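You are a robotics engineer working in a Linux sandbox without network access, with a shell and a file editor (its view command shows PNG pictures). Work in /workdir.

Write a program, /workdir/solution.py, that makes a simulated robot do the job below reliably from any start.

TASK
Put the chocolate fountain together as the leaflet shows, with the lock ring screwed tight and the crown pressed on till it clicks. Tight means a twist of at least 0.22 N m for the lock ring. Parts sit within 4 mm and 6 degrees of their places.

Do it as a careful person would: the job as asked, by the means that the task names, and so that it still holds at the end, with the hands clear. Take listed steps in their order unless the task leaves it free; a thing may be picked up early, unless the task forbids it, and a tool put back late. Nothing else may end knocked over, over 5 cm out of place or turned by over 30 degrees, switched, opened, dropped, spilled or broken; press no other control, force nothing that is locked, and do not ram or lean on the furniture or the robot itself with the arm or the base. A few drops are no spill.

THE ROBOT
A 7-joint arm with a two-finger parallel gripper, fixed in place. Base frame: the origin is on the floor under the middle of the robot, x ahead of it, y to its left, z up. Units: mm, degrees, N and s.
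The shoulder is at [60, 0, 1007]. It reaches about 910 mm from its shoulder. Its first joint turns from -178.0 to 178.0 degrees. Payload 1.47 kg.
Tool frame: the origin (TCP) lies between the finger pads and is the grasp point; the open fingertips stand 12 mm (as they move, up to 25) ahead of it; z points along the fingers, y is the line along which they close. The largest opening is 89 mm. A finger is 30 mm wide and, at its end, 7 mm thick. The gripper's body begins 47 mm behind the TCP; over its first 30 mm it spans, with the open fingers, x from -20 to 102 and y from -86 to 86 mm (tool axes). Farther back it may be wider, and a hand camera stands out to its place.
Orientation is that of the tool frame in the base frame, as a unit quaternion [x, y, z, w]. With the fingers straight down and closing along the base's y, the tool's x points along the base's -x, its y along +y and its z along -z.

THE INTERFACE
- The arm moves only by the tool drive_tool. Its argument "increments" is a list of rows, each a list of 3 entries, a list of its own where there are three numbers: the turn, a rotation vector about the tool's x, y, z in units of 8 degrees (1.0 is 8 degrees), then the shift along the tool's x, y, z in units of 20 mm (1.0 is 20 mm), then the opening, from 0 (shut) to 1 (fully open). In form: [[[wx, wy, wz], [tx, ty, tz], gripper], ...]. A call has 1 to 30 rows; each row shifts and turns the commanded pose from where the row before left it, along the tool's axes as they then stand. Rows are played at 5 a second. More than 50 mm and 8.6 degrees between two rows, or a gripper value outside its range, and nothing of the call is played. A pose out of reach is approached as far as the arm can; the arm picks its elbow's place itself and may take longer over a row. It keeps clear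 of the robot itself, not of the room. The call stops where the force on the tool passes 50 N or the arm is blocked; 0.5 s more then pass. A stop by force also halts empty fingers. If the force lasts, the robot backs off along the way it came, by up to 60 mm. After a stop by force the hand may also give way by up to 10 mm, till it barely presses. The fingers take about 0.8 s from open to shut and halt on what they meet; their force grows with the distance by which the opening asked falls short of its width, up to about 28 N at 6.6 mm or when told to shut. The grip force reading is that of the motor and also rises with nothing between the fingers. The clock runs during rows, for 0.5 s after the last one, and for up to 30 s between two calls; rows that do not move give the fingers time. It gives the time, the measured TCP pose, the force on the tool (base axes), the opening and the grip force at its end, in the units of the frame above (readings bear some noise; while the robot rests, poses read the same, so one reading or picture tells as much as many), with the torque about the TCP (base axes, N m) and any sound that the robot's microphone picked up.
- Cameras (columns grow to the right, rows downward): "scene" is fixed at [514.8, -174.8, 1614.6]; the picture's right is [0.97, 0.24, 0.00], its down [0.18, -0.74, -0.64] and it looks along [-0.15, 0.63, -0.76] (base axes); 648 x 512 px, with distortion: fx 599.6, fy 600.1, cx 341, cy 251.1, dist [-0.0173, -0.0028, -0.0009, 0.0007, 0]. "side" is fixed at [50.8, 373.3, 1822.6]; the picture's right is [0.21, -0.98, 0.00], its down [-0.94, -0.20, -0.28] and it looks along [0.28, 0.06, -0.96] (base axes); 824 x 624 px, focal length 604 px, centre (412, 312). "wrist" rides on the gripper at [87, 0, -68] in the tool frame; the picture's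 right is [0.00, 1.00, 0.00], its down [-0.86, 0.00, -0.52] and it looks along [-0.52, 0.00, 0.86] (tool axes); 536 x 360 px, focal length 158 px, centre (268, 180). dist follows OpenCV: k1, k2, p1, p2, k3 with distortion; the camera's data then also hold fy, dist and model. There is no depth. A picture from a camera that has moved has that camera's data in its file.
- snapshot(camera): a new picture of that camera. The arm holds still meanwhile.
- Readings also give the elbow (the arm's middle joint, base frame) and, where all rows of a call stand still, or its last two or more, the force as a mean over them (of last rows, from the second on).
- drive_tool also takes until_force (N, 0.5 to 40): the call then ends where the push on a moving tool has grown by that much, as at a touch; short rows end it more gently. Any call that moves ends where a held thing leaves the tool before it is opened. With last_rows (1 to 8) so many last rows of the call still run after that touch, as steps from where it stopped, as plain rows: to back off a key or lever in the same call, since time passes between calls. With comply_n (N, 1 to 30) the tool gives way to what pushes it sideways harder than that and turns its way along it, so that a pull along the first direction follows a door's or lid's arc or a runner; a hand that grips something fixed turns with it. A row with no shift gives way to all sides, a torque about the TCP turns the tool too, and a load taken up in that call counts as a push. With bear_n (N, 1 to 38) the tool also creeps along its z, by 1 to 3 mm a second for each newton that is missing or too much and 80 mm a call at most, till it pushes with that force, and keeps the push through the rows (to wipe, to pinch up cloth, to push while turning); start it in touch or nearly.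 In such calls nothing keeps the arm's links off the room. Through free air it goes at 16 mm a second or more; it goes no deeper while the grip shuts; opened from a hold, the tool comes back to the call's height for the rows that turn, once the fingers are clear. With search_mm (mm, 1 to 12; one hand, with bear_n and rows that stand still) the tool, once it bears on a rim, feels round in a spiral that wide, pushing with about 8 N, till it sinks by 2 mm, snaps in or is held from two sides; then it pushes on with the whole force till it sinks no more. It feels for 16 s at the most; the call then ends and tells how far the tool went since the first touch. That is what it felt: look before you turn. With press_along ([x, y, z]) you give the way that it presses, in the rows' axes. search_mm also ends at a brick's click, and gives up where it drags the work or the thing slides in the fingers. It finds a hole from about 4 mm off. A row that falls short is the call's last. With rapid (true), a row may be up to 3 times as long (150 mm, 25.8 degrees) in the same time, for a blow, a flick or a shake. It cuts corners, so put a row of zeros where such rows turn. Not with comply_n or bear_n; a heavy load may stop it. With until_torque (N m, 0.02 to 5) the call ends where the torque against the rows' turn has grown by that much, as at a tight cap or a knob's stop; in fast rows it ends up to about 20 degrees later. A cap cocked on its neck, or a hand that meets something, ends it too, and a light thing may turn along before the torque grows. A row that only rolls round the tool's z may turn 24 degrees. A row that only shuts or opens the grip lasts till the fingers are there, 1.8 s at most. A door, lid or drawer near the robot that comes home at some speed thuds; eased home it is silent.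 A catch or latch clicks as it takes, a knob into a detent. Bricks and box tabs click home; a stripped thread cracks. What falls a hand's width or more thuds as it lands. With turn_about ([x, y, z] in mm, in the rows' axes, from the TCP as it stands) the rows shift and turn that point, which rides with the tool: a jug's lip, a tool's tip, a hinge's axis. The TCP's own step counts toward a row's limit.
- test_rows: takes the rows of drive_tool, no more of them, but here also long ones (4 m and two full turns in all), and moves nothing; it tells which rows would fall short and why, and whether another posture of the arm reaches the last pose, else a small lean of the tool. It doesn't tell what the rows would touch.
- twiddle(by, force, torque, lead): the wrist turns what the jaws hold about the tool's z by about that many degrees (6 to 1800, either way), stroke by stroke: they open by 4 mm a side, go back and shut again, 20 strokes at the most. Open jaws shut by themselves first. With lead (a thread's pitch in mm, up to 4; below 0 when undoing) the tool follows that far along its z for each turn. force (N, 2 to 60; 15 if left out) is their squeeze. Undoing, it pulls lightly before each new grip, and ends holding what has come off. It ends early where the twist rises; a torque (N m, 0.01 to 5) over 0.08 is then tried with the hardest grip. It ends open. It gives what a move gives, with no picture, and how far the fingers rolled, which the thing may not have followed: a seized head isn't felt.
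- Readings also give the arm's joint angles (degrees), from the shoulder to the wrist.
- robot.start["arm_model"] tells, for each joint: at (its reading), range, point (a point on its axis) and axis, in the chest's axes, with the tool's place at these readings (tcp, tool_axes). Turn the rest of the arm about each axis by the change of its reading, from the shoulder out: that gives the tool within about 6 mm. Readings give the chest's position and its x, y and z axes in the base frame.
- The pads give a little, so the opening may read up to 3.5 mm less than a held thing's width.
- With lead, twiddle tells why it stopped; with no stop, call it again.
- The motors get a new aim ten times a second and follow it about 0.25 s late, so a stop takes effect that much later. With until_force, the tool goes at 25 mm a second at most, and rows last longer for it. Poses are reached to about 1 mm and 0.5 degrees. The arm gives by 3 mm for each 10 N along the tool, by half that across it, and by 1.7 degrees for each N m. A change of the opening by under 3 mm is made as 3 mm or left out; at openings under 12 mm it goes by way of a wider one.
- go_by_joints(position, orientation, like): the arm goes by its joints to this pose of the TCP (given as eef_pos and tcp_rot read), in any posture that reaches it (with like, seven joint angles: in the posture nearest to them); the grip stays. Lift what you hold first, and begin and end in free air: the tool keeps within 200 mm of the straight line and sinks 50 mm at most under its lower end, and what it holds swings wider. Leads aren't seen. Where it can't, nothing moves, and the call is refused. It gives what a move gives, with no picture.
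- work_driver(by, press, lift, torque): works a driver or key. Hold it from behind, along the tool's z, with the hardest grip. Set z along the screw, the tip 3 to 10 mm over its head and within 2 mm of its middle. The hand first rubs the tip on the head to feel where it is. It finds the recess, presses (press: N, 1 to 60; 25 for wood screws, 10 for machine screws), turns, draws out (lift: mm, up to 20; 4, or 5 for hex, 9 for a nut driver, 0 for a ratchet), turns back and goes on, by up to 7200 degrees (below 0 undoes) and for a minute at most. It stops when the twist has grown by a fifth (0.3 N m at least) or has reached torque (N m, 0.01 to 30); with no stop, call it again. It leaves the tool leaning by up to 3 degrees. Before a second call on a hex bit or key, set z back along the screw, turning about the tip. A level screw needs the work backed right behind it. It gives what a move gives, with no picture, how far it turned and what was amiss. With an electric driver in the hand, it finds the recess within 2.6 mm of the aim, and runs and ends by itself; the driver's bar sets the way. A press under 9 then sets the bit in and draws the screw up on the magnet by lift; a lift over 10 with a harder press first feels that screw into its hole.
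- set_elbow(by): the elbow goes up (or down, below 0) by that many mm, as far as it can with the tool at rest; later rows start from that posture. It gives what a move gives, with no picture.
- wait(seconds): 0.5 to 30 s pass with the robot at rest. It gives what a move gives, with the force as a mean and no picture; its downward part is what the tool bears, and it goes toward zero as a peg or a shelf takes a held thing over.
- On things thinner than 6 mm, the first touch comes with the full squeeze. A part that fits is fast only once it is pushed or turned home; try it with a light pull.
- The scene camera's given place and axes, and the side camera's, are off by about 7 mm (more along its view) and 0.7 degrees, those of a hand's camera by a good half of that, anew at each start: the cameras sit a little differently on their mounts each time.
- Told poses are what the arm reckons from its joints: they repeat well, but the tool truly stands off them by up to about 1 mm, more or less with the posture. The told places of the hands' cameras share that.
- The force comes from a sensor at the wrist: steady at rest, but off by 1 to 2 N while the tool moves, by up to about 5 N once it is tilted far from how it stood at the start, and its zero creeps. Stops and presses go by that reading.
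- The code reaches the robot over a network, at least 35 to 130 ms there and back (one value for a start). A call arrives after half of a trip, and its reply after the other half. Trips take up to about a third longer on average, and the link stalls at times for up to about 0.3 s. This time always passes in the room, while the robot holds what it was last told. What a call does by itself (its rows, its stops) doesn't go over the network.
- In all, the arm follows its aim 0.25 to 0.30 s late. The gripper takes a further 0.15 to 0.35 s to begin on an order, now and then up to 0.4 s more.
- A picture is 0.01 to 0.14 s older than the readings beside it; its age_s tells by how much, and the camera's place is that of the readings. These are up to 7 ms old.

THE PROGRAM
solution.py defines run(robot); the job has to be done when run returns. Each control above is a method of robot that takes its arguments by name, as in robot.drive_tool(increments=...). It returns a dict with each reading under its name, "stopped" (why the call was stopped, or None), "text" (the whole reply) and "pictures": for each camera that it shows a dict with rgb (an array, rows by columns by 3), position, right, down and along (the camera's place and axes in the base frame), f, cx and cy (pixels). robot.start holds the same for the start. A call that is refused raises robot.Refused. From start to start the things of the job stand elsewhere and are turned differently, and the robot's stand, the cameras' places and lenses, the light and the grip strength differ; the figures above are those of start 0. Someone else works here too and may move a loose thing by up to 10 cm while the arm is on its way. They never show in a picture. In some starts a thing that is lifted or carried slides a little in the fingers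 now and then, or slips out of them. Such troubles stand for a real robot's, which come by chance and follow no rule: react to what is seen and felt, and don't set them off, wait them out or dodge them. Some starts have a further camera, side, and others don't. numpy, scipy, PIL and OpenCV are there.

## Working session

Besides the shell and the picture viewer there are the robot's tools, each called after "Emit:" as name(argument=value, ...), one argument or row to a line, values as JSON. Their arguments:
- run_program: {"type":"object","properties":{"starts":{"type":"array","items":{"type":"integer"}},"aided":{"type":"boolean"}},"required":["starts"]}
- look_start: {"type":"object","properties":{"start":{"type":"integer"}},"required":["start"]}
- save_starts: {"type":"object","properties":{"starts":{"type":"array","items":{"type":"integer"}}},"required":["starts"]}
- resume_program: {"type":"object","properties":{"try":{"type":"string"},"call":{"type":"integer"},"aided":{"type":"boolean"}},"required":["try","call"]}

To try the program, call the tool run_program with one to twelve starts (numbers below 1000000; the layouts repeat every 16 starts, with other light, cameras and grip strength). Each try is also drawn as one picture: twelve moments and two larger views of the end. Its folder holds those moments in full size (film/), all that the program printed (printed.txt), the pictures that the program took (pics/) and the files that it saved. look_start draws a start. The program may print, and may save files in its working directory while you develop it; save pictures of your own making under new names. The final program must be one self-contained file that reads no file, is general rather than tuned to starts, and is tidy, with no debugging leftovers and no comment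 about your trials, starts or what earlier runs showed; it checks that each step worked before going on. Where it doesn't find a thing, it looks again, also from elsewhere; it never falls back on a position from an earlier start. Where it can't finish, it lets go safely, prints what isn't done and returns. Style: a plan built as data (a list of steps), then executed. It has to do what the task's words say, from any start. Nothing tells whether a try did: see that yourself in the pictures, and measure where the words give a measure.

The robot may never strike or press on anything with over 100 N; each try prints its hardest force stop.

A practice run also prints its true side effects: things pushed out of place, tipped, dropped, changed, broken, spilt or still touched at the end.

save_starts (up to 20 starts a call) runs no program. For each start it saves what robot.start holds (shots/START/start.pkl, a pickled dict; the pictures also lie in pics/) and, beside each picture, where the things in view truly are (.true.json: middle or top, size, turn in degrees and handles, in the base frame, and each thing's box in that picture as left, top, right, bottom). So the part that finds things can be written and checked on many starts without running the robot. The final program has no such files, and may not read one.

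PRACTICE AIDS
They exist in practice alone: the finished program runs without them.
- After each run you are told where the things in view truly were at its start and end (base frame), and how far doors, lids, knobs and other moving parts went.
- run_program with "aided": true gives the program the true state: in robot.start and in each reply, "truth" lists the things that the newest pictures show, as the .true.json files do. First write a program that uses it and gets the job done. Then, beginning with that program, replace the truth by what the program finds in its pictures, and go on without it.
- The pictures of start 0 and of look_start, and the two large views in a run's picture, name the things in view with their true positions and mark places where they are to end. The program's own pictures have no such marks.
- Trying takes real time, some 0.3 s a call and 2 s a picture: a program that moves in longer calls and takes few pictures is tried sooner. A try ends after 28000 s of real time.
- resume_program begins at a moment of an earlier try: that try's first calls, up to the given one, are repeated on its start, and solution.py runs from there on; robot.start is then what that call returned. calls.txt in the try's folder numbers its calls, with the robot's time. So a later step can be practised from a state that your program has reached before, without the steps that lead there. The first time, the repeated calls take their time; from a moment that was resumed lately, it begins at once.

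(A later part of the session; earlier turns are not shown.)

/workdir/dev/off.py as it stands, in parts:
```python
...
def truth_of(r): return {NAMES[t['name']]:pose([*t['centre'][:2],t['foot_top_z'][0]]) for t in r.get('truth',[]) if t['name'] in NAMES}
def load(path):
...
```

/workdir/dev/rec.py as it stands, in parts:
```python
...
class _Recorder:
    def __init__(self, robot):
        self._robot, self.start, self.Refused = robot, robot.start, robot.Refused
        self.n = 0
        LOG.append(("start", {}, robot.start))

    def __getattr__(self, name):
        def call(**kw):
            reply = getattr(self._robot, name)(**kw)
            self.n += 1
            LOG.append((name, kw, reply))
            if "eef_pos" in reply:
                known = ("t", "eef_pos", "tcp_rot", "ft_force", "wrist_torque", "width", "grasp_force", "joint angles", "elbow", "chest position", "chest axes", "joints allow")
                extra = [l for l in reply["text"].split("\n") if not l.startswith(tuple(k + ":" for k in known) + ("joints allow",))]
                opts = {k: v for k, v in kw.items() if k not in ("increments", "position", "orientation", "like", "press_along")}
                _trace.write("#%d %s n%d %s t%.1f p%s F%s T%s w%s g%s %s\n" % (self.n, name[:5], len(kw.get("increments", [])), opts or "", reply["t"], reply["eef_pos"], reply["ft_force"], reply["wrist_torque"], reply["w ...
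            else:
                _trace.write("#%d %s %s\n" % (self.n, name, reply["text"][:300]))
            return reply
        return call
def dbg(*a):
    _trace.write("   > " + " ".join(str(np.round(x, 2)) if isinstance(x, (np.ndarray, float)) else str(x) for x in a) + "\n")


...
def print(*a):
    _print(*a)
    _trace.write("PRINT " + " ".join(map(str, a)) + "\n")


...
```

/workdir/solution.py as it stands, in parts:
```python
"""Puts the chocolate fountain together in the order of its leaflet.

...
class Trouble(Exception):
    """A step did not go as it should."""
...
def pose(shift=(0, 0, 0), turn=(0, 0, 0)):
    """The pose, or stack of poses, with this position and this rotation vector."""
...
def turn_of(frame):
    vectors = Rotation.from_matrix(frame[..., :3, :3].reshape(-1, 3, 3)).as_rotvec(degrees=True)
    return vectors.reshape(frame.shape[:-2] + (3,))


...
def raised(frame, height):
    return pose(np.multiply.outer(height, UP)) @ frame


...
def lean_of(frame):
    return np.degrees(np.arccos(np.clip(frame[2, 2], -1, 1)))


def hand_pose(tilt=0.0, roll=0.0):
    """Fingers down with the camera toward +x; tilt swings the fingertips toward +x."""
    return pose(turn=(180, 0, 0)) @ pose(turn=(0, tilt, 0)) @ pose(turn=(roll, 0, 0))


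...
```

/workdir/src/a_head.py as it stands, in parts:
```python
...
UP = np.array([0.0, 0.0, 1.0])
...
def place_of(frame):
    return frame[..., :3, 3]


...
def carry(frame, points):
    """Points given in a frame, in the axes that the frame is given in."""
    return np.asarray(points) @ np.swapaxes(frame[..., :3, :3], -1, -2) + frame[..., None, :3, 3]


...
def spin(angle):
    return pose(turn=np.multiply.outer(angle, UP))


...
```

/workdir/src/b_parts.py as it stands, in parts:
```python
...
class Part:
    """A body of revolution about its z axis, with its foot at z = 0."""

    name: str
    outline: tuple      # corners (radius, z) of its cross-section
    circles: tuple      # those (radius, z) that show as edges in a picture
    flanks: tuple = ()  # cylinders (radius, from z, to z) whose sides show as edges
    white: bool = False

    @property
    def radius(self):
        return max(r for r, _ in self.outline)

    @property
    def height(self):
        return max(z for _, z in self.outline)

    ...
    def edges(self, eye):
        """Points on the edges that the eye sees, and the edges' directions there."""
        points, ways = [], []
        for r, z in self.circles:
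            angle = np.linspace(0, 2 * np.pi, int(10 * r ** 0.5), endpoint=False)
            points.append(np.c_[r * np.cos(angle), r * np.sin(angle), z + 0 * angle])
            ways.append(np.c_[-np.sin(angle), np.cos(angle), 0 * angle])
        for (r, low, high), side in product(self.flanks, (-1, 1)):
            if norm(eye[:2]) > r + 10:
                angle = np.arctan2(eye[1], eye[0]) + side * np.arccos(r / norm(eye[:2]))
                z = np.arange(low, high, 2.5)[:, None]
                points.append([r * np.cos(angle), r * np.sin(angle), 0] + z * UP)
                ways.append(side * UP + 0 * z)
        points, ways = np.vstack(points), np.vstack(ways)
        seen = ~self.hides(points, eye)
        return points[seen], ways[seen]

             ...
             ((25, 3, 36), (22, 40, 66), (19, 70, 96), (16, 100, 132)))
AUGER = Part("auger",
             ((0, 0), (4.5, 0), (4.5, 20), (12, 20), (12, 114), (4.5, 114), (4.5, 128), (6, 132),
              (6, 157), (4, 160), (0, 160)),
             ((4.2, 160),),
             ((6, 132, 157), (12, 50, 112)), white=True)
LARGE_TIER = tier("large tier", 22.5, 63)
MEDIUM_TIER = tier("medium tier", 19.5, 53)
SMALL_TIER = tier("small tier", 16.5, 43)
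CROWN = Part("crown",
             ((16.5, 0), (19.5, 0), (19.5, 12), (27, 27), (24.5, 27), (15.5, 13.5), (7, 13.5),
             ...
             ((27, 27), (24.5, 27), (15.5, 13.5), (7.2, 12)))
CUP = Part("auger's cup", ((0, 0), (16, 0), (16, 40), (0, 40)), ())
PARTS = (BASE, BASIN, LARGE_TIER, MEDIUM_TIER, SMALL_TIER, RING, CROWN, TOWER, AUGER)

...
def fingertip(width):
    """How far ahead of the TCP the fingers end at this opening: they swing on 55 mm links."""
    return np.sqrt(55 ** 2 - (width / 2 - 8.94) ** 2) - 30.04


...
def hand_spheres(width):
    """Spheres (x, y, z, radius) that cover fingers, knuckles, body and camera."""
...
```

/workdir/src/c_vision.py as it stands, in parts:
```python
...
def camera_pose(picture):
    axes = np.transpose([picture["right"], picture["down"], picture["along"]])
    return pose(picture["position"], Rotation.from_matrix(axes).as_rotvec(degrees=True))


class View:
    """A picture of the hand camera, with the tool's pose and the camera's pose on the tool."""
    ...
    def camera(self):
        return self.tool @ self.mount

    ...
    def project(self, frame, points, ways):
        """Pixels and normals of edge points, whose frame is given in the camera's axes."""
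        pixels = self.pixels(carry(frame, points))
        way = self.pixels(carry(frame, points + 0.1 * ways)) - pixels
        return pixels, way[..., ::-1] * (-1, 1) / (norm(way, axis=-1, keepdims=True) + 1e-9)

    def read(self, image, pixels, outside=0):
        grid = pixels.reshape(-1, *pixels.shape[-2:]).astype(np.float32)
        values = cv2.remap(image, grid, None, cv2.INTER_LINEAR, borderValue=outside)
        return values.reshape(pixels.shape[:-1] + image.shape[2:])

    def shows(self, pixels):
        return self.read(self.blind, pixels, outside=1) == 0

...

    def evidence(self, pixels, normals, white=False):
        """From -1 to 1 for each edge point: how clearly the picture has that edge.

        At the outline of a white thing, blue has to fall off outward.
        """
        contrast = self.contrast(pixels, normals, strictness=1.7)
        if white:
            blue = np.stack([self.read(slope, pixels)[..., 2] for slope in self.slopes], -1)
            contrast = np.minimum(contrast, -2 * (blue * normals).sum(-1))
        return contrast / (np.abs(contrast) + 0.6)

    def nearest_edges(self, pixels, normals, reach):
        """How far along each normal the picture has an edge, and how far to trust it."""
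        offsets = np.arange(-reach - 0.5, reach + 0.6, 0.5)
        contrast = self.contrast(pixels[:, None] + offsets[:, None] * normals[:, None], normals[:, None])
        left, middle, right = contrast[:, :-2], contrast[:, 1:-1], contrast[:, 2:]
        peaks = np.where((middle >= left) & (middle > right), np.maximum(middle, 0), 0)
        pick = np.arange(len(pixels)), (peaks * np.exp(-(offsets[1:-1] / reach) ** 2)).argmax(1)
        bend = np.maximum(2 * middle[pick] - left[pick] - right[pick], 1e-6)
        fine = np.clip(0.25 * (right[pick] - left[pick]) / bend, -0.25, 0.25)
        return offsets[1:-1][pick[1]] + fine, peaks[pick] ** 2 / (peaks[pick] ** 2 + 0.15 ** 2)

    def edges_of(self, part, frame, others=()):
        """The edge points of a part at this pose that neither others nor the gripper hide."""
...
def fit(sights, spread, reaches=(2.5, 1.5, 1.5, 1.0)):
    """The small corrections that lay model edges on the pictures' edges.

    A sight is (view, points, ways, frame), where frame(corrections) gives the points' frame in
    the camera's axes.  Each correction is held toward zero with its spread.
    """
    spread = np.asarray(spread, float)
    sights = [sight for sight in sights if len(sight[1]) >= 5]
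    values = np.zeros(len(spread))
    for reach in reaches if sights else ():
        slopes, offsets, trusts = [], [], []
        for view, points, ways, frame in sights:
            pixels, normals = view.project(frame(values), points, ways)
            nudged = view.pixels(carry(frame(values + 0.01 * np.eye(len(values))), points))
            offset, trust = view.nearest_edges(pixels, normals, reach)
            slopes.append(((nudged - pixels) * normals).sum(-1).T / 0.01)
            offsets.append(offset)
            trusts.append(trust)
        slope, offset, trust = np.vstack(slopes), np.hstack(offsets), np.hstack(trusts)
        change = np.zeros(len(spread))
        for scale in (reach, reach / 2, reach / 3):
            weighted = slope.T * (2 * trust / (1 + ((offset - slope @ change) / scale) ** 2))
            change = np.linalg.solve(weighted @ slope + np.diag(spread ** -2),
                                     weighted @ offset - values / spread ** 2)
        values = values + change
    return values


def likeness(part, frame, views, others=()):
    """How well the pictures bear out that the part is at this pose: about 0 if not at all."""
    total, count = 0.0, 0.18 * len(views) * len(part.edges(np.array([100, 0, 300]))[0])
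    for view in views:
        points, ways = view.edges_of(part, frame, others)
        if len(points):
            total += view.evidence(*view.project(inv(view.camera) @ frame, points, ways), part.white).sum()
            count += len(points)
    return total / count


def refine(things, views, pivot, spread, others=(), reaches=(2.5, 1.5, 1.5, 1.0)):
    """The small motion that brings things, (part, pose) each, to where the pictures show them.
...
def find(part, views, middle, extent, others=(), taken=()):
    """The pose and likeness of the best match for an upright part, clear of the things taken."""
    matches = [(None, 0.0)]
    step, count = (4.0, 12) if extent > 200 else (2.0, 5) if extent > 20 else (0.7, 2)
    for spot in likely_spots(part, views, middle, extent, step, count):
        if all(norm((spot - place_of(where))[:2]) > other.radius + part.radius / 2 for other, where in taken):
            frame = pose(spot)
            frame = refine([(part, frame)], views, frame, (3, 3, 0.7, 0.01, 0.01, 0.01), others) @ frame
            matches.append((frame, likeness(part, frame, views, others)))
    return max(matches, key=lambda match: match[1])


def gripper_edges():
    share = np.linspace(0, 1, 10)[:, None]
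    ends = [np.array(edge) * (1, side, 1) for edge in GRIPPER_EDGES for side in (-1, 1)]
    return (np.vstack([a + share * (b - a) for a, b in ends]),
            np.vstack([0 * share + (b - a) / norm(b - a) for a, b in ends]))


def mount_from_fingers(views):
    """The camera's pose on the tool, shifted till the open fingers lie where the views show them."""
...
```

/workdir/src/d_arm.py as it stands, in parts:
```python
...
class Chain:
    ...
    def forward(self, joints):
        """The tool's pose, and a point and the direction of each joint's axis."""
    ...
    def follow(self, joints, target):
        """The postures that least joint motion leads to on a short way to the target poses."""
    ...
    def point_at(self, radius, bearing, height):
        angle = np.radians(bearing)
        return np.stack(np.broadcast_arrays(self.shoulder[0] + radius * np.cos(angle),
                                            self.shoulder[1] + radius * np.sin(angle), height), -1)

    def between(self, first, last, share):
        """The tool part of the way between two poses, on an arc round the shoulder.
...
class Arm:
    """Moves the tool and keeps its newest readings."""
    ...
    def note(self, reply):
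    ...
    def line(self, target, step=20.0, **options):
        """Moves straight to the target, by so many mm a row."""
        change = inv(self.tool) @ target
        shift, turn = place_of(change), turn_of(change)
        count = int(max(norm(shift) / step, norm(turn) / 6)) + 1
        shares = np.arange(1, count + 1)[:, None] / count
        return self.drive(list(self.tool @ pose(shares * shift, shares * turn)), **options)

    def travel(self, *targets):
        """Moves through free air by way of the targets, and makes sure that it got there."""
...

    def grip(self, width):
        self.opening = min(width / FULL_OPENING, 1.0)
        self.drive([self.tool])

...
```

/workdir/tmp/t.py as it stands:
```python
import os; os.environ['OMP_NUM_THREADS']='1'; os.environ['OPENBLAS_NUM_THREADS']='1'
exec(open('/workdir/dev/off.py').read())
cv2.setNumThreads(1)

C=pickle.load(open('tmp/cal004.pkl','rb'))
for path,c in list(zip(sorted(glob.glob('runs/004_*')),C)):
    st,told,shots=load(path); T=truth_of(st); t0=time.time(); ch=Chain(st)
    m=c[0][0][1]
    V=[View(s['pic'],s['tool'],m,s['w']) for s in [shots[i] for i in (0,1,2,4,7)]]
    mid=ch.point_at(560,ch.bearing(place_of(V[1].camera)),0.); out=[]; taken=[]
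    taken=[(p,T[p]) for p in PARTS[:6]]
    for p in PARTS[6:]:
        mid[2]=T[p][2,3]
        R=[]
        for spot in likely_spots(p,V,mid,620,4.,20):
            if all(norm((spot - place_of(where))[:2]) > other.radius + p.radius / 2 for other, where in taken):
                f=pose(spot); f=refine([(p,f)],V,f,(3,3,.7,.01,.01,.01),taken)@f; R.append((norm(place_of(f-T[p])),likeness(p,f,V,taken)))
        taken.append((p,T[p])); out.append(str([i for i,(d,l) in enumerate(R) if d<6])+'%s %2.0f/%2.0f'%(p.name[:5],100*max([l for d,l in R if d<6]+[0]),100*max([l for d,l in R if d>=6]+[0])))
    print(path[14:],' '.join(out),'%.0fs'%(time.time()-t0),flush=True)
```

View /workdir/tmp/a.png

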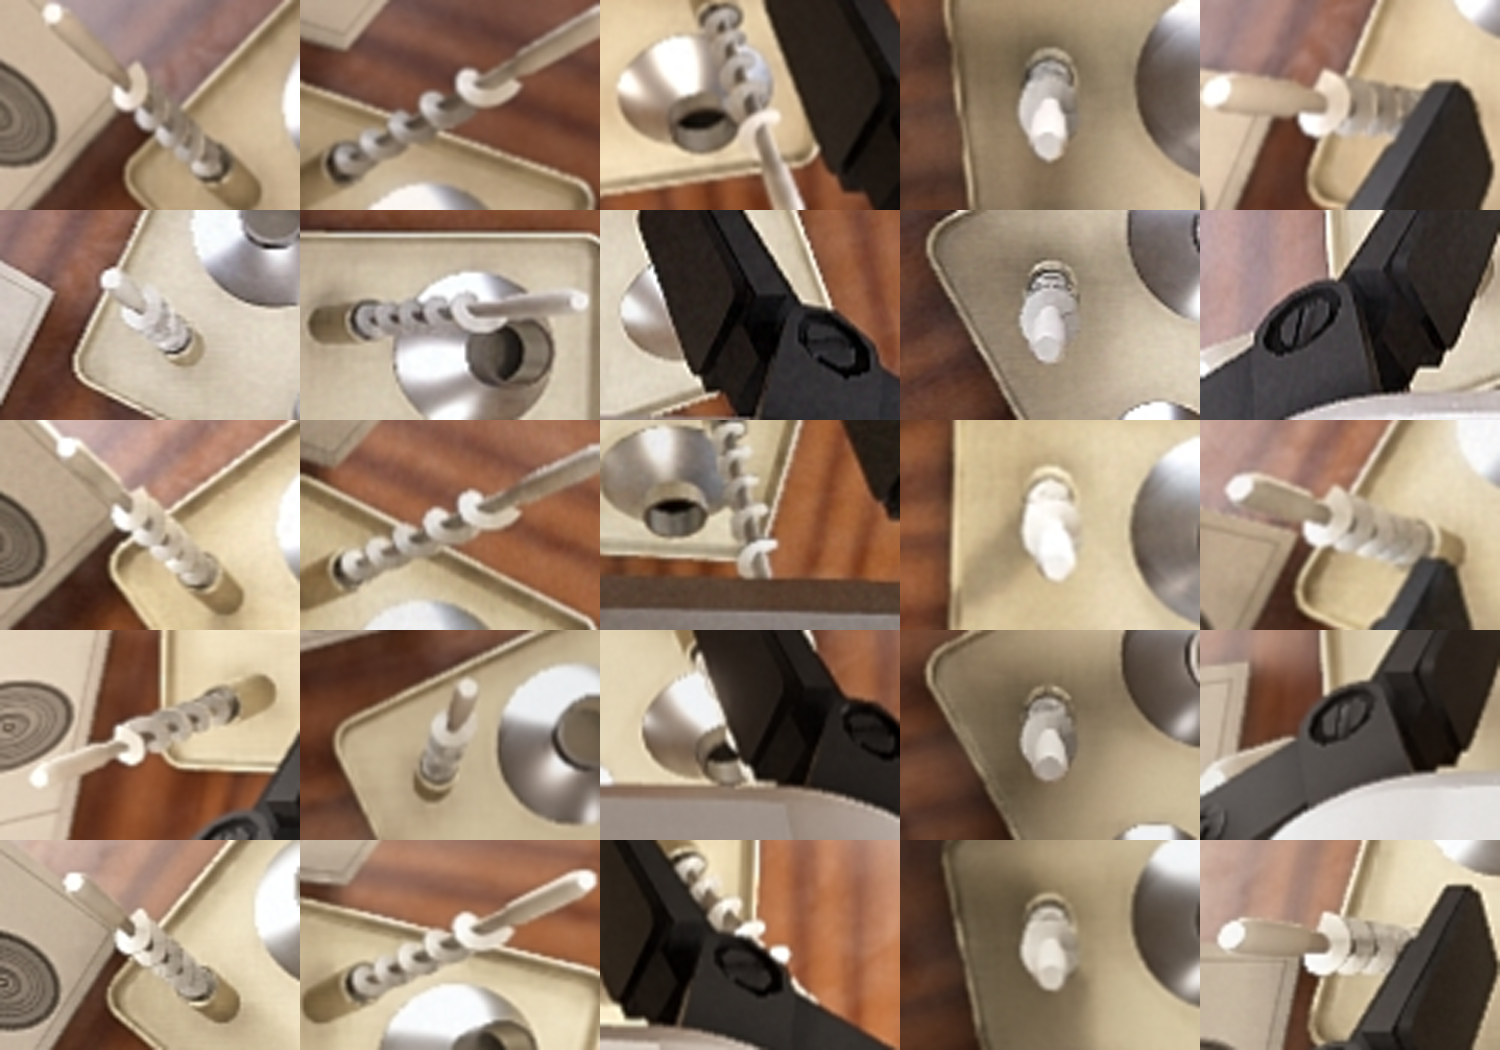

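```bash
cd /workdir; python3 - <<'EOF'
s=open('src/c_vision.py').read()
a=s.index('    def evidence('); b=s.index('    def nearest_edges')
s=s[:a]+'''    def evidence(self, pixels, normals):
        """From -1 to 1 for each edge point: how clearly the picture has that edge."""
        contrast = self.contrast(pixels, normals, strictness=1.7)
        return contrast / (np.abs(contrast) + 0.6)

'''+s[b:]
s=s.replace(", part.white)",")")
open('src/c_vision.py','w').write(s)
s=open('src/b_parts.py').read()
s=s.replace("side * UP + 0 * z","UP + 0 * z").replace("    white: bool = False\n","").replace(", white=True","")
open('src/b_parts.py','w').write(s)
EOF
cat > tmp/u.py <<'EOF'
exec(open('/workdir/dev/off.py').read())
C=pickle.load(open('tmp/cal004.pkl','rb'));D=[]
for path,c in list(zip(sorted(glob.glob('runs/004_*')),C)):
    st,told,shots=load(path); T=truth_of(st); yaw=[t['yaw'] for t in st['truth'] if t['name']=='auger'][0]
    V=[View(shots[i]['pic'],*c[0][i],88.8) for i in (0,1,5,6,7)]
    F=T[AUGER]@spin(yaw); F=refine([(AUGER,F)],V,F,(.5,.5,.01,.01,.01,.01))@F
    D+=[(v,F) for v in V]
def ev(P,W,near=True):
    tot=np.zeros(len(P));n=np.zeros(len(P))+1e-9
    for v,F in D:
        eye=carry(inv(F),[place_of(v.camera)])[0]; px,nn=v.project(inv(v.camera)@F,P,W)
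        ok=v.shows(px)&((P[:,:2]@eye[:2]>0)|(not near)); tot+=ok*v.evidence(px,nn); n+=ok
    return tot/n
def hel(r,p,z0,z):
    a=2*np.pi*(z-z0)/p; return np.c_[r*np.cos(a),r*np.sin(a),z],np.c_[-np.sin(a),np.cos(a),0*a+p/2/np.pi/r]
z=np.arange(50,108,1.)
R=sorted([(ev(*hel(12,p,z0,z)).mean(),p,z0) for p in list(np.arange(16,26,1.))+list(-np.arange(16,26,2.)) for z0 in np.arange(80,80+abs(p),1.5)])[::-1]; print(np.array(R[:5]))
_,p,z0=R[0]
R=sorted([(ev(*hel(r,p+dp,z0+dz,z)).mean(),r,p+dp,z0+dz) for r in (11,11.5,12,12.5) for dp in (-.5,0,.5) for dz in np.arange(-3,3.1,.5)])[::-1]; print(np.array(R[:5]))
_,r,p,z0=R[0]
z=np.arange(30,130,2.); print(*['%d:%d'%(a,100*b) for a,b in zip(z,ev(*hel(r,p,z0,z)))])
a=np.linspace(0,2*np.pi,24,endpoint=False)
for zz in (-1,0,1,38,39,40,41): print(zz,*['%.1f:%d'%(r,100*ev(np.c_[r*np.cos(a),r*np.sin(a),zz+0*a],np.c_[-np.sin(a),np.cos(a),0*a],zz<5).mean()) for r in np.arange(12,18,.5)])
for zz,rs in [(8,np.arange(13,18,.5)),(25,np.arange(13,18,.5))]+[(k,np.arange(3,7.5,.5)) for k in (116,122,128,134,140,152)]:
    print(zz,*['%.1f:%d'%(r,100*np.mean([likeness(Part('',((0,0),(1,0),(1,1)),((1,-300),),((r,zz,zz+6),)),F,[v]) for v,F in D])) for r in rs])
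EOF
python3 tmp/u.py
```

```text
[[ 0.18 18.   89.  ]
 [ 0.17 17.   89.  ]
 [ 0.16 16.   87.5 ]
 [ 0.16 17.   87.5 ]
 [ 0.15 16.   89.  ]]
[[ 0.18 12.   17.5  88.5 ]
 [ 0.18 12.   18.   89.  ]
 [ 0.17 12.   17.5  89.  ]
 [ 0.17 12.5  17.5  89.  ]
 [ 0.17 11.5  17.5  88.5 ]]
30:-16 32:15 34:16 36:0 38:37 40:60 42:53 44:54 46:43 48:11 50:1 52:2 54:-12 56:43 58:62 60:21 62:23 64:24 66:3 68:25 70:22 72:11 74:18 76:20 78:25 80:35 82:13 84:10 86:5 88:40 90:6 92:-1 94:30 96:36 98:41 100:12 102:29 104:9 106:10 108:4 110:40 112:33 114:62 116:66 118:47 120:43 122:48 124:-9 126:-27 128:-13
-1 12.0:34 12.5:39 13.0:40 13.5:39 14.0:42 14.5:48 15.0:54 15.5:58 16.0:59 16.5:59 17.0:56 17.5:50
0 12.0:25 12.5:32 13.0:35 13.5:35 14.0:39 14.5:46 15.0:52 15.5:57 16.0:59 16.5:60 17.0:58 17.5:53
1 12.0:15 12.5:22 13.0:28 13.5:30 14.0:35 14.5:43 15.0:50 15.5:55 16.0:59 16.5:60 17.0:58 17.5:55
38 12.0:10 12.5:9 13.0:7 13.5:7 14.0:9 14.5:10 15.0:10 15.5:10 16.0:8 16.5:4 17.0:2 17.5:0
39 12.0:11 12.5:11 13.0:9 13.5:10 14.0:10 14.5:10 15.0:10 15.5:10 16.0:9 16.5:7 17.0:4 17.5:1
40 12.0:8 12.5:10 13.0:10 13.5:12 14.0:15 14.5:13 15.0:10 15.5:10 16.0:9 16.5:7 17.0:3 17.5:1
41 12.0:3 12.5:8 13.0:10 13.5:12 14.0:17 14.5:17 15.0:13 15.5:9 16.0:6 16.5:4 17.0:2 17.5:0
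8 13.0:0 13.5:0 14.0:0 14.5:0 15.0:0 15.5:1 16.0:1 16.5:1 17.0:1 17.5:1
25 13.0:-2 13.5:-1 14.0:0 14.5:0 15.0:0 15.5:1 16.0:1 16.5:0 17.0:0 17.5:0
116 3.0:4 3.5:5 4.0:5 4.5:4 5.0:3 5.5:0 6.0:-2 6.5:-6 7.0:-9
122 3.0:0 3.5:1 4.0:1 4.5:0 5.0:0 5.5:-1 6.0:-4 6.5:-8 7.0:-11
128 3.0:-2 3.5:-1 4.0:0 4.5:0 5.0:0 5.5:0 6.0:0 6.5:-1 7.0:-3
134 3.0:-1 3.5:0 4.0:0 4.5:2 5.0:4 5.5:6 6.0:6 6.5:5 7.0:3
140 3.0:-3 3.5:-2 4.0:-1 4.5:1 5.0:3 5.5:4 6.0:4 6.5:3 7.0:1
152 3.0:-12 3.5:-11 4.0:-10 4.5:-8 5.0:-4 5.5:-1 6.0:0 6.5:1 7.0:0
```

```bash
cd /workdir; python3 - <<'EOF'
s=open('src/b_parts.py').read()
a=s.index('AUGER = Part'); b=s.index('LARGE_TIER =')
s=s[:a]+'''AUGER = Part("auger",
             ((0, 0), (4, 0), (4, 20), (12, 20), (12, 112), (4, 112), (4, 130), (6, 134), (6, 157),
              (4, 160), (0, 160)),
             ((4.2, 160),),
             ((5.8, 134, 156), (4, 118, 130), (12, 50, 112)))
CUP = Part("auger's cup", ((0, 0), (16, 0), (16, 40), (0, 40)), ((16, 0), (14.3, 40)), ((16, 3, 38),))
AUGER_IN_CUP = Part("auger", CUP.outline[:3] + ((12, 40),) + AUGER.outline[4:],
                    AUGER.circles + CUP.circles, AUGER.flanks[:2] + CUP.flanks)
'''+s[b:]
s=s.replace('CUP = Part("auger\'s cup", ((0, 0), (16, 0), (16, 40), (0, 40)), ())\n','')
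open('src/b_parts.py','w').write(s)
s=open('tmp/t.py').read()
s=s.replace("taken=[(p,T[p]) for p in PARTS[:6]]\n    for p in PARTS[6:]:","taken=[(p,T[p]) for p in PARTS[:8]]; T[AUGER_IN_CUP]=T[AUGER]\n    for p in [AUGER_IN_CUP]:").replace("620,4.,20","620,3.,20")
open('tmp/t.py','w').write(s)
EOF
python3 tmp/t.py
```

```text
0 [0]auger 43/11 2s
11 [0]auger 34/11 2s
12 [0]auger 39/11 2s
14 [0]auger 42/13 2s
15 [0]auger 35/12 2s
2 [0]auger 26/10 2s
3 [0]auger 38/13 2s
4 [0]auger 44/13 2s
5 [0]auger 43/12 2s
7 [0]auger 33/11 2s
```

```bash
cd /workdir; cat > src/e_plan.py <<'EOF'
# -------------------------------------------------------------------------------------- plan

@dataclass(frozen=True)
class Grip:
    """How the fingers take a part."""

    width: float            # of the part between the pads
    spot: tuple             # (radius, z) of the point of the part that lies midway between them
    tilts: tuple            # of the hand, to choose from
    pad: tuple = (0, 10)    # where the spot lies on the pads: (x, distance from the fingertips)
    roll: float = 0.0       # slope of the gripped wall

    @property
    def opening(self):
        return self.width + 24

    @property
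    def contact(self):
        """The spot, in the tool's frame."""
        return pose((self.pad[0], 0, fingertip(self.width) - self.pad[1]))

    def holds(self):
        """The poses of the tool, in the part's frame, to choose from."""
        radius, z = self.spot
        return np.array([pose((0, side * radius, z)) @ hand_pose(tilt, -side * self.roll) @ inv(self.contact)
                         for tilt in self.tilts for side in ((-1, 1) if radius else (1,))])


@dataclass(frozen=True)
class Step:
    """One picture of the leaflet: a part goes onto the fountain."""

    part: Part
    grip: Grip
    onto: Part              # the part that it is lined up with
    seat: float             # height of its foot over the table when it is home
    stops: tuple            # heights over the seat at which it is looked at and lined up
    mouth: float = 0.0      # z of the place on the part that has to be in line
    finish: str = "lower"   # lower, screw or press


def collar_grip(width, tilt):
    """A tier is held by its collar with the pads' corners, the hand tilted to let the tower pass."""
    return Grip(width, (0, 21.5), (tilt,), pad=(-15, 1))


PLAN = [
    Step(BASIN, Grip(4, (86.7, 32), (0,), roll=12.5), BASE, seat=58, stops=(65, 28)),
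    Step(RING, Grip(54, (0, 8), (0,), pad=(0, 0.5)), BASE, seat=62, stops=(55, 24), finish="screw"),
    Step(TOWER, Grip(32, (0, 118), (0, 10, 20, 30)), BASE, seat=78, stops=(70, 28)),
    Step(AUGER, Grip(12, (0, 144), (0, 10, 20, 30)), TOWER, seat=84, stops=(150, 116), mouth=20),
    Step(LARGE_TIER, collar_grip(52, 63), TOWER, seat=99, stops=(150, 104, 38), mouth=17),
    Step(MEDIUM_TIER, collar_grip(46, 50), TOWER, seat=129, stops=(120, 74, 38), mouth=17),
    Step(SMALL_TIER, collar_grip(40, 45), TOWER, seat=159, stops=(90, 44), mouth=17),
    Step(CROWN, Grip(54, (0, 26.5), (0, 10, 20)), TOWER, seat=202, stops=(55, 18), finish="press"),
]

THREAD_PITCH = 3.0
TIGHTENING_TORQUE = 0.3  # N m
FOUND = 0.18             # least likeness of a part that is really there


EOF
cat > src/f_scene.py <<'EOF'
# ------------------------------------------------------------------------------------- scene

class Scene:
    """Where the loose parts and the fountain are, as last seen by the hand camera."""

    def __init__(self, robot, arm):
        self.robot, self.arm = robot, arm
        self.mount = inv(arm.tool) @ camera_pose(robot.start["pictures"]["wrist"])
        self.table = TABLE_HEIGHT
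        self.places = {}
        self.built = [BASE]
        overview = robot.start["pictures"]["scene"]
        distance = (self.table - overview["position"][2]) / overview["along"][2]
        self.bearing = arm.chain.bearing(overview["position"] + distance * overview["along"])

    def look(self):
        picture = self.robot.snapshot(camera="wrist")["pictures"]["wrist"]
        return View(picture, self.arm.tool, self.mount, self.arm.width)

    def things(self, but=None):
        return [(part, frame) for part, frame in self.places.items() if part is not but]

    def fountain(self):
        return [(part, self.places[part]) for part in self.built]

    def top(self, but=None):
        """The height of the tallest thing."""
        return max(frame[2, 3] + part.height for part, frame in self.things(but))

    def seat(self, step):
        """The pose that the step's part has when it is home."""
        axis = carry(self.places[step.onto], [step.onto.height * UP])[0]
        return pose((*axis[:2], self.places[BASE][2, 3] + step.seat))

    def viewpoint(self, offset, radius, swing, tilt):
        height = max(self.table + 255, self.top() + 60 if self.places else 0)
        bearing = self.bearing + offset
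        return pose(self.arm.chain.point_at(radius, bearing, height)) @ spin(bearing + swing) @ hand_pose(tilt)

    def sweep(self, viewpoints):
        views = []
        for viewpoint in viewpoints:
            self.arm.travel(self.viewpoint(*viewpoint))
            views.append(self.look())
        return views

    def survey(self):
        """Finds all parts, and from them where the camera sits on the hand."""
        offset, _, swing, _ = SWEEPS[0][0]
        self.arm.unfold(raised(self.viewpoint(*SWEEPS[0][0]), 50), self.bearing + offset, swing)
        for viewpoints in SWEEPS:
            views = self.sweep(viewpoints)
            self.remount(views, mount_from_fingers(views))
            for _ in range(2):
                self.search([part for part in PARTS if part not in self.places], views)
                self.calibrate(views)
            missing = [part.name for part in PARTS if part not in self.places]
            if not missing:
                return
        raise Trouble("not found: " + ", ".join(missing))

    def remount(self, views, mount):
        self.mount = mount
        for view in views:
            view.mount = mount

    def search(self, parts, views):
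        """Looks for the parts all over the table."""
        for part in parts:
            height = self.table + (0 if part is BASE else TRAY_FLOOR)
            middle = self.arm.chain.point_at(500, self.bearing, height)
            others = self.things(but=part)
            frame, score = find(LOOKS_LIKE.get(part, part), views, middle, 650, others, others)
            dbg("search", part.name, score, None if frame is None else place_of(frame))
            if score > FOUND:
                self.places[part] = pose((*frame[:2, 3], height))

    def calibrate(self, views):
        """Fits the camera's mount, the table's height and the parts' places to all views at once."""
        things = self.things()
        spread = ([(3, 3, 3), (0.6, 0.6, 0.6), (0.3, 0.3, 0.3), (0.01, 0.01, 5)]
                  + [(0.3, 0.3, 0.3)] * len(views) + [(5, 5, 0.1)] * len(things))

        def unpack(values):
            blocks = np.moveaxis(values.reshape(*values.shape[:-1], -1, 3), -2, 0)
            shift, turn, finger_error, table, *rest = blocks
            return (self.mount @ pose(shift, turn), finger_error, rest[:len(views)],
                    [table + move for move in rest[len(views):]])

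        def part_frame(values, i, k):
            mount, _, arm_errors, moves = unpack(values)
            return inv(views[i].tool @ mount) @ pose(moves[k] - arm_errors[i]) @ things[k][1]

        def finger_frame(values):
            mount, finger_error, _, _ = unpack(values)
            return inv(mount) @ pose(finger_error)

        sights = [(view, *gripper_edges(), finger_frame) for view in views]
        for (i, view), (k, (part, frame)) in product(enumerate(views), enumerate(things)):
            edges = view.edges_of(LOOKS_LIKE.get(part, part), frame, self.things(but=part))
            sights.append((view, *edges, lambda values, i=i, k=k: part_frame(values, i, k)))
        mount, _, _, moves = unpack(fit(sights, np.ravel(spread)))
        self.remount(views, mount)
        for (part, frame), move in zip(things, moves):
            self.places[part] = pose(move) @ frame
            self.table += move[2] / len(things)
        dbg("calibrated", place_of(mount), "table", self.table)

    def find_again(self, part, view):
        """Updates where a loose part stands; returns how far it has moved, or None if it is gone."""
        before, others = self.places[part], self.things(but=part)
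        shape = LOOKS_LIKE.get(part, part)
        frame, score = max((find(shape, [view], place_of(before), extent, others, others) for extent in (5, 130)),
                           key=lambda match: match[1])
        dbg("again", part.name, score, None if frame is None else place_of(frame))
        if score < FOUND:
            return None
        self.places[part] = frame
        return norm(place_of(frame - before))

    def follow_fountain(self, view, target, held=()):
        """Updates where the fountain stands, and the target part on it in particular."""
        others = self.things() + list(held)
        motion = refine(self.fountain(), [view], self.places[BASE], (2, 2, 0.7, 0.01, 0.01, 0.01), others)
        for part in self.built:
            self.places[part] = motion @ self.places[part]
        frame = self.places[target]
        self.places[target] = refine([(target, frame)], [view], frame, (0.5, 0.5, 0.15, 0.01, 0.01, 0.01),
                                     others, reaches=(1.5, 1.0)) @ frame
        dbg("fountain", place_of(frame), target.name, place_of(self.places[target]), np.array([likeness(p, f, [view], others) for p, f in self.fountain()]))


EOF
cat >> src/e_plan.py <<'EOF'
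LOOKS_LIKE = {AUGER: AUGER_IN_CUP}

# Rounds of viewpoints for finding the parts: (bearing from the middle of the work, distance from
# the shoulder, swing of the camera from straight out, tilt).  Later rounds serve if one is missed.
SWEEPS = [
    [(-36, 450, -50, 30), (-18, 480, 35, 20), (0, 420, 0, 35), (18, 480, -35, 20), (36, 450, 50, 30)],
    [(60, 520, 30, 25), (30, 560, 0, 25), (0, 520, -40, 20), (-30, 560, 0, 25), (-60, 520, -30, 25)],
]


EOF
cat > src/g_route.py <<'EOF'
# ------------------------------------------------------------------------------------ routes

@dataclass(frozen=True)
class Route:
    """The poses of the tool on the way of a step."""

    over_part: np.ndarray
    grasp: np.ndarray
    lifted: np.ndarray
    over_seat: np.ndarray
    seated: np.ndarray


def at_height(frames, height):
    return raised(frames, height - frames[..., 2, 3])


def awkwardness(chain, scene, step, joints, aim):
    """For each posture, how near it comes to the end of a joint's range or to touching a thing."""
    def short_of(margin, wanted):
        return (np.maximum(1 - margin / wanted, 0) ** 2).reshape(len(joints), -1).max(1)

    tool, points, axes = chain.forward(joints)
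    cost = 3 * norm(place_of(tool - aim), axis=1)
    cost += 20 * short_of(np.minimum(joints - chain.limits[:, 0], chain.limits[:, 1] - joints), 35)
    cost += 20 * short_of(joints[:, 3] - 25, 35) + 4 * short_of(np.abs(joints[:, 5]), 25)
    hand = hand_spheres(step.grip.opening)
    elbow, wrist = points[:, 3], points[:, 5]
    links = [wrist + side * 40 * axes[:, 5] for side in (-1, 1)]
    links += [wrist + share * (elbow - wrist) for share in (0.25, 0.5, 1.0)]
    centres = np.concatenate([carry(tool, hand[:, :3]), np.stack(links, 1)], 1)
    radii = np.r_[hand[:, 3], [55] * len(links)]
    of_arm = np.arange(len(radii)) >= len(hand)
    cost += 30 * short_of(centres[:, of_arm, 2] - 55 - scene.table, 70)
    column = np.hypot(chain.radius(centres), np.maximum(centres[..., 2] - chain.shoulder[2], 0))
    cost += 30 * short_of(column[:, :-2] - radii[:-2] - 85, 60)
    for part, frame in scene.things(but=step.part):
        gaps = part.distance(carry(inv(frame), centres)) - radii
        cost += 30 * short_of(gaps[:, of_arm], 50)
        if part not in scene.built:
            cost += 40 * short_of(gaps, 25)
    return cost


def plan_route(arm, scene, step):
    """Chooses from which side, and how tilted, the hand takes a part and sets it down."""
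    chain, start, seat = arm.chain, scene.places[step.part], scene.seat(step)
    widest = 150 if max(step.grip.tilts) <= 30 else 90
    swings = np.linspace(-widest, widest, 13)
    holds = step.grip.holds()
    choice, first, second = map(np.array, zip(*product(range(len(holds)), swings, swings)))
    grasp = start @ spin(chain.bearing(place_of(start)) + first) @ holds[choice]
    seated = seat @ spin(chain.bearing(place_of(seat)) + second) @ holds[choice]
    cruise = scene.top(but=step.part) + 20
    ways = np.stack([at_height(grasp, scene.top() + 55), grasp, raised(grasp, cruise - start[2, 3]),
                     raised(seated, cruise - seat[2, 3]), seated], 1)
    joints, here = np.tile(arm.joints, (len(ways), 1)), np.tile(arm.tool, (len(ways), 1, 1))
    cost = 0.05 * np.degrees(np.arccos(-holds[choice, 2, 2]))
    for leg, count in enumerate((12, 6, 3, 12, 4)):
        worst = np.zeros(len(ways))
        for share in np.linspace(0, 1, count + 1)[1:]:
            aim = chain.between(here, ways[:, leg], share)
            before, joints = joints, chain.follow(joints, aim)
            worst = np.maximum(worst, awkwardness(chain, scene, step, joints, aim))
            cost += norm(joints - before, axis=1) / 150
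        cost += worst
        here = ways[:, leg]
    for i in np.argsort(cost)[:15]:
        path = [chain.between(a, b, share) for a, b in zip([arm.tool, *ways[i]], ways[i])
                for share in (0.2, 0.4, 0.6, 0.8, 1.0)]
        dbg("route", step.part.name, choice[i], first[i], second[i], cost[i], joints[i].round())
        if arm.reaches(path):
            return Route(*ways[i])
    raise Trouble(f"the {step.part.name} is out of reach")


EOF
python3 - <<'EOF'
s=open('/workdir/src/d_arm.py').read()
s=s.replace('''    def grip(self''','''    def unfold(self, target, bearing, swing):
        """Goes to a pose by the joints, into the plain posture with the elbow up."""
        orientation = Rotation.from_matrix(target[:3, :3]).as_quat().tolist()
        self.note(self.robot.go_by_joints(position=place_of(target).tolist(), orientation=orientation,
                                          like=[float(bearing), -20, 0, 120, 0, 50, -float(swing)]))

    def grip(self''')
open('/workdir/src/d_arm.py','w').write(s)
EOF
cat > src/h_job.py <<'EOF'
# ---------------------------------------------------------------------------------- assembly

class Fitter:
    """Carries out one step of the plan."""

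    def __init__(self, arm, scene, step):
        self.arm, self.scene, self.step, self.part = arm, scene, step, step.part
        self.in_hand = None

    @property
    def held(self):
        return self.arm.tool @ self.in_hand

    @property
    def gap(self):
        """How far the held part is above its seat."""
        return self.held[2, 3] - self.scene.seat(self.step)[2, 3]

    def execute(self):
        route = self.take()
        self.arm.line(raised(self.arm.tool, 45), step=10)
        self.check_hold(self.scene.look())
        self.arm.travel(route.lifted, route.over_seat)
        for height in self.step.stops:
            self.line_up(height)
        getattr(self, self.step.finish)()
        self.scene.places[self.part] = self.scene.seat(self.step)
        self.scene.built.append(self.part)
        self.arm.grip(self.step.grip.opening)
        self.rise()
        self.scene.follow_fountain(self.scene.look(), self.part)

    def rise(self):
        height = self.scene.top() + 55
        if self.arm.tool[2, 3] < height - 5:
            self.arm.line(at_height(self.arm.tool, height))

    def take(self):
        arm, scene, part, grip = self.arm, self.scene, self.part, self.step.grip
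        for _ in range(5):
            self.rise()
            route = plan_route(arm, scene, self.step)
            hold = inv(scene.places[part]) @ route.grasp
            arm.travel(route.over_part)
            arm.grip(grip.opening)
            for height in (part.height - grip.spot[1] + 30, 0):
                moved = scene.find_again(part, scene.look())
                if moved is None or moved > 8:
                    break
                arm.line(raised(scene.places[part] @ hold, height), step=15 if height else 5, until_force=6)
            else:
                arm.line(scene.places[part] @ hold)
                scene.find_again(part, scene.look())
                arm.grip(0)
                in_hand = inv(arm.tool) @ scene.places[part]
                off_middle = (in_hand @ hold @ grip.contact)[1, 3]
                self.in_hand = pose((0, -off_middle, 0)) @ in_hand
                dbg("grasp err", place_of(in_hand @ hold), turn_of(in_hand @ hold), "width", arm.width)
                if part is AUGER:
                    scene.places[CUP] = scene.places[part]
                del scene.places[part]
                return route
        raise Trouble(f"could not take the {part.name}")

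    def check_hold(self, view):
        pivot = self.arm.tool @ self.step.grip.contact
        motion = refine([(self.part, self.held)], [view], pivot, (1, 0.4, 1, 0.5, 1.5, 0.3), self.scene.things())
        self.in_hand = inv(self.arm.tool) @ motion @ self.held
        dbg("hold", place_of(inv(pivot) @ motion @ pivot), turn_of(inv(pivot) @ motion @ pivot), likeness(self.part, self.held, [view], self.scene.things()), "foot", place_of(self.held), "lean", lean_of(self.held))

    def aim(self, height):
        """The tool's pose that has the held part upright and in line, this high over its seat."""
        mouth = carry(self.held, [self.step.mouth * UP])[0]
        upright = np.degrees(np.cross(self.held[:3, 2], UP))
        goal = place_of(self.scene.seat(self.step)) + (height + self.step.mouth) * UP
        return pose(goal, upright) @ pose(-mouth) @ self.arm.tool

    def offset(self):
        """The level shift that would bring the held part's mouth into line."""
        mouth = carry(self.held, [self.step.mouth * UP])[0]
        return (place_of(self.scene.seat(self.step)) - mouth) * (1, 1, 0)

    def line_up(self, height):
        arm, scene = self.arm, self.scene
        reply = arm.line(self.aim(height), step=5, until_force=5)
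        if reply["stopped"]:
            raise Trouble(reply["stopped"])
        view = scene.look()
        self.check_hold(view)
        scene.follow_fountain(view, self.step.onto, [(self.part, self.held)])
        dbg("offset", self.offset(), "gap", self.gap)
        arm.line(self.aim(height - 1))
        for _ in range(3):
            dbg("offset", self.offset(), "lean", lean_of(self.held))
            if norm(self.offset()) < 0.3:
                break
            arm.line(pose(self.offset() - UP) @ arm.tool)

    def sink(self, height, force=5, step=1.5):
        reply = self.arm.line(raised(self.arm.tool, height - self.gap), step=step, until_force=force)
        dbg("sunk", self.gap, self.offset())
        return bool(reply["stopped"])

    def lower(self):
        self.sink(-3)
        self.check_hold(self.scene.look())
        if self.gap > 15:
            raise Trouble("caught")

    def screw(self):
        self.sink(0)
        self.check_hold(self.scene.look())
        for _ in range(3):
            reply = self.arm.note(self.arm.robot.twiddle(by=720, force=30, torque=TIGHTENING_TORQUE, lead=THREAD_PITCH))
            self.scene.look()
            dbg("screwed", self.gap)
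            if self.gap < 2:
                break

    def press(self):
        self.sink(-8, force=30)
        self.check_hold(self.scene.look())


def run(robot):
    arm = Arm(robot)
    scene = Scene(robot, arm)
    scene.survey()
    for step in PLAN:
        Fitter(arm, scene, step).execute()
        print("done:", step.part.name)
EOF
python3 - <<'EOF'
s=open('/workdir/dev/rec.py').read()
s=s.replace('''                _trace.write("#%d %s %s\\n" % (self.n, name, reply["text"][:300]))''','''                new = {t["name"]: (t["centre"][:2], t["foot_top_z"][0], t["yaw"], t["tilt"]) for t in reply.get("truth", []) if "foot_top_z" in t and "yaw" in t}
                ch = {k.replace("fountain", "").replace("chocolate", "").strip(): v for k, v in new.items() if k in self.seen and self.seen[k] != v}
                self.seen.update(new)
                _trace.write("#%d %s %s %s\\n" % (self.n, name[:4], reply["text"][:200].replace("taken", ""), ch or ""))''').replace("self.n = 0","self.n = 0; self.seen = {}")
open('/workdir/dev/rec.py','w').write(s)
EOF
cat > build.sh <<'EOF'
#!/bin/bash
cd /workdir
if [ "$1" = final ]; then cat src/[a-z]_*.py | grep -v '^\s*dbg(' > solution.py; else cat src/[a-z]_*.py dev/rec.py > solution.py; fi
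python3 -m py_compile solution.py && wc -l solution.py
EOF
chmod +x build.sh; sed -i 's/(4.0, 12) if extent/(3.5, 15) if extent/' src/c_vision.py; ./build.sh
```

```text
1005 solution.py
```

Emit:
run_program(
  starts=[9],
  aided=true,
)

```text
start 9: the program ran to its end; ended at 101 s after 48 calls; force stops 0; side effects: fountain basin is still touched; picture: runs/005_start9/film.png
truly, at the start (base frame, mm): chocolate fountain base middle [378.0, 465.0, 804.0], turned 0.0 degrees; fountain basin middle [215.0, 632.0, 782.0], turned -157.0 degrees; fountain tower middle [17.0, 602.0, 828.0], turned -44.0 degrees; auger middle [539.0, 367.0, 841.0], turned -47.0 degrees; large fountain tier middle [601.0, 268.0, 777.0], turned -47.0 degrees; medium fountain tier middle [494.0, 154.0, 777.0], turned -47.0 degrees; small fountain tier middle [440.0, 267.0, 777.0], turned -47.0 degrees; lock ring middle [136.0, 489.0, 769.0], turned -44.0 degrees; fountain crown middle [76.0, 546.0, 774.0], turned -44.0 degrees; fountain tier tray middle [517.0, 244.0, 778.0], turned -47.0 degrees
truly, at the end (base frame, mm): chocolate fountain base middle [378.0, 465.0, 804.0], turned 0.0 degrees; fountain basin middle [380.0, 462.0, 852.0], turned -177.0 degrees; fountain tower middle [17.0, 602.0, 828.0], turned -44.0 degrees; auger middle [539.0, 367.0, 841.0], turned -47.0 degrees; large fountain tier middle [601.0, 268.0, 777.0], turned -47.0 degrees; medium fountain tier middle [494.0, 154.0, 777.0], turned -47.0 degrees; small fountain tier middle [440.0, 267.0, 777.0], turned -47.0 degrees; lock ring middle [136.0, 489.0, 769.0], turned -44.0 degrees; fountain crown middle [76.0, 546.0, 774.0], turned -44.0 degrees; fountain tier tray middle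 [517.0, 244.0, 778.0], turned -47.0 degrees; chocolate fountain leaflet middle [565.0, 626.0, 888.0], turned -45.0 degrees; fountain basin tray middle [152.0, 625.0, 763.0], turned -44.0 degrees
Traceback (most recent call last):
  File "solution.py", line 1000, in run
    _run(_Recorder(robot))
    ~~~~^^^^^^^^^^^^^^^^^^
  File "solution.py", line 948, in run
    Fitter(arm, scene, step).execute()
    ~~~~~~~~~~~~~~~~~~~~~~~~~~~~~~~~^^
  File "solution.py", line 844, in execute
    getattr(self, self.step.finish)()
    ~~~~~~~~~~~~~~~~~~~~~~~~~~~~~~~^^
  File "solution.py", line 926, in lower
    raise Trouble("caught")
<run_path>.Trouble: caught
```

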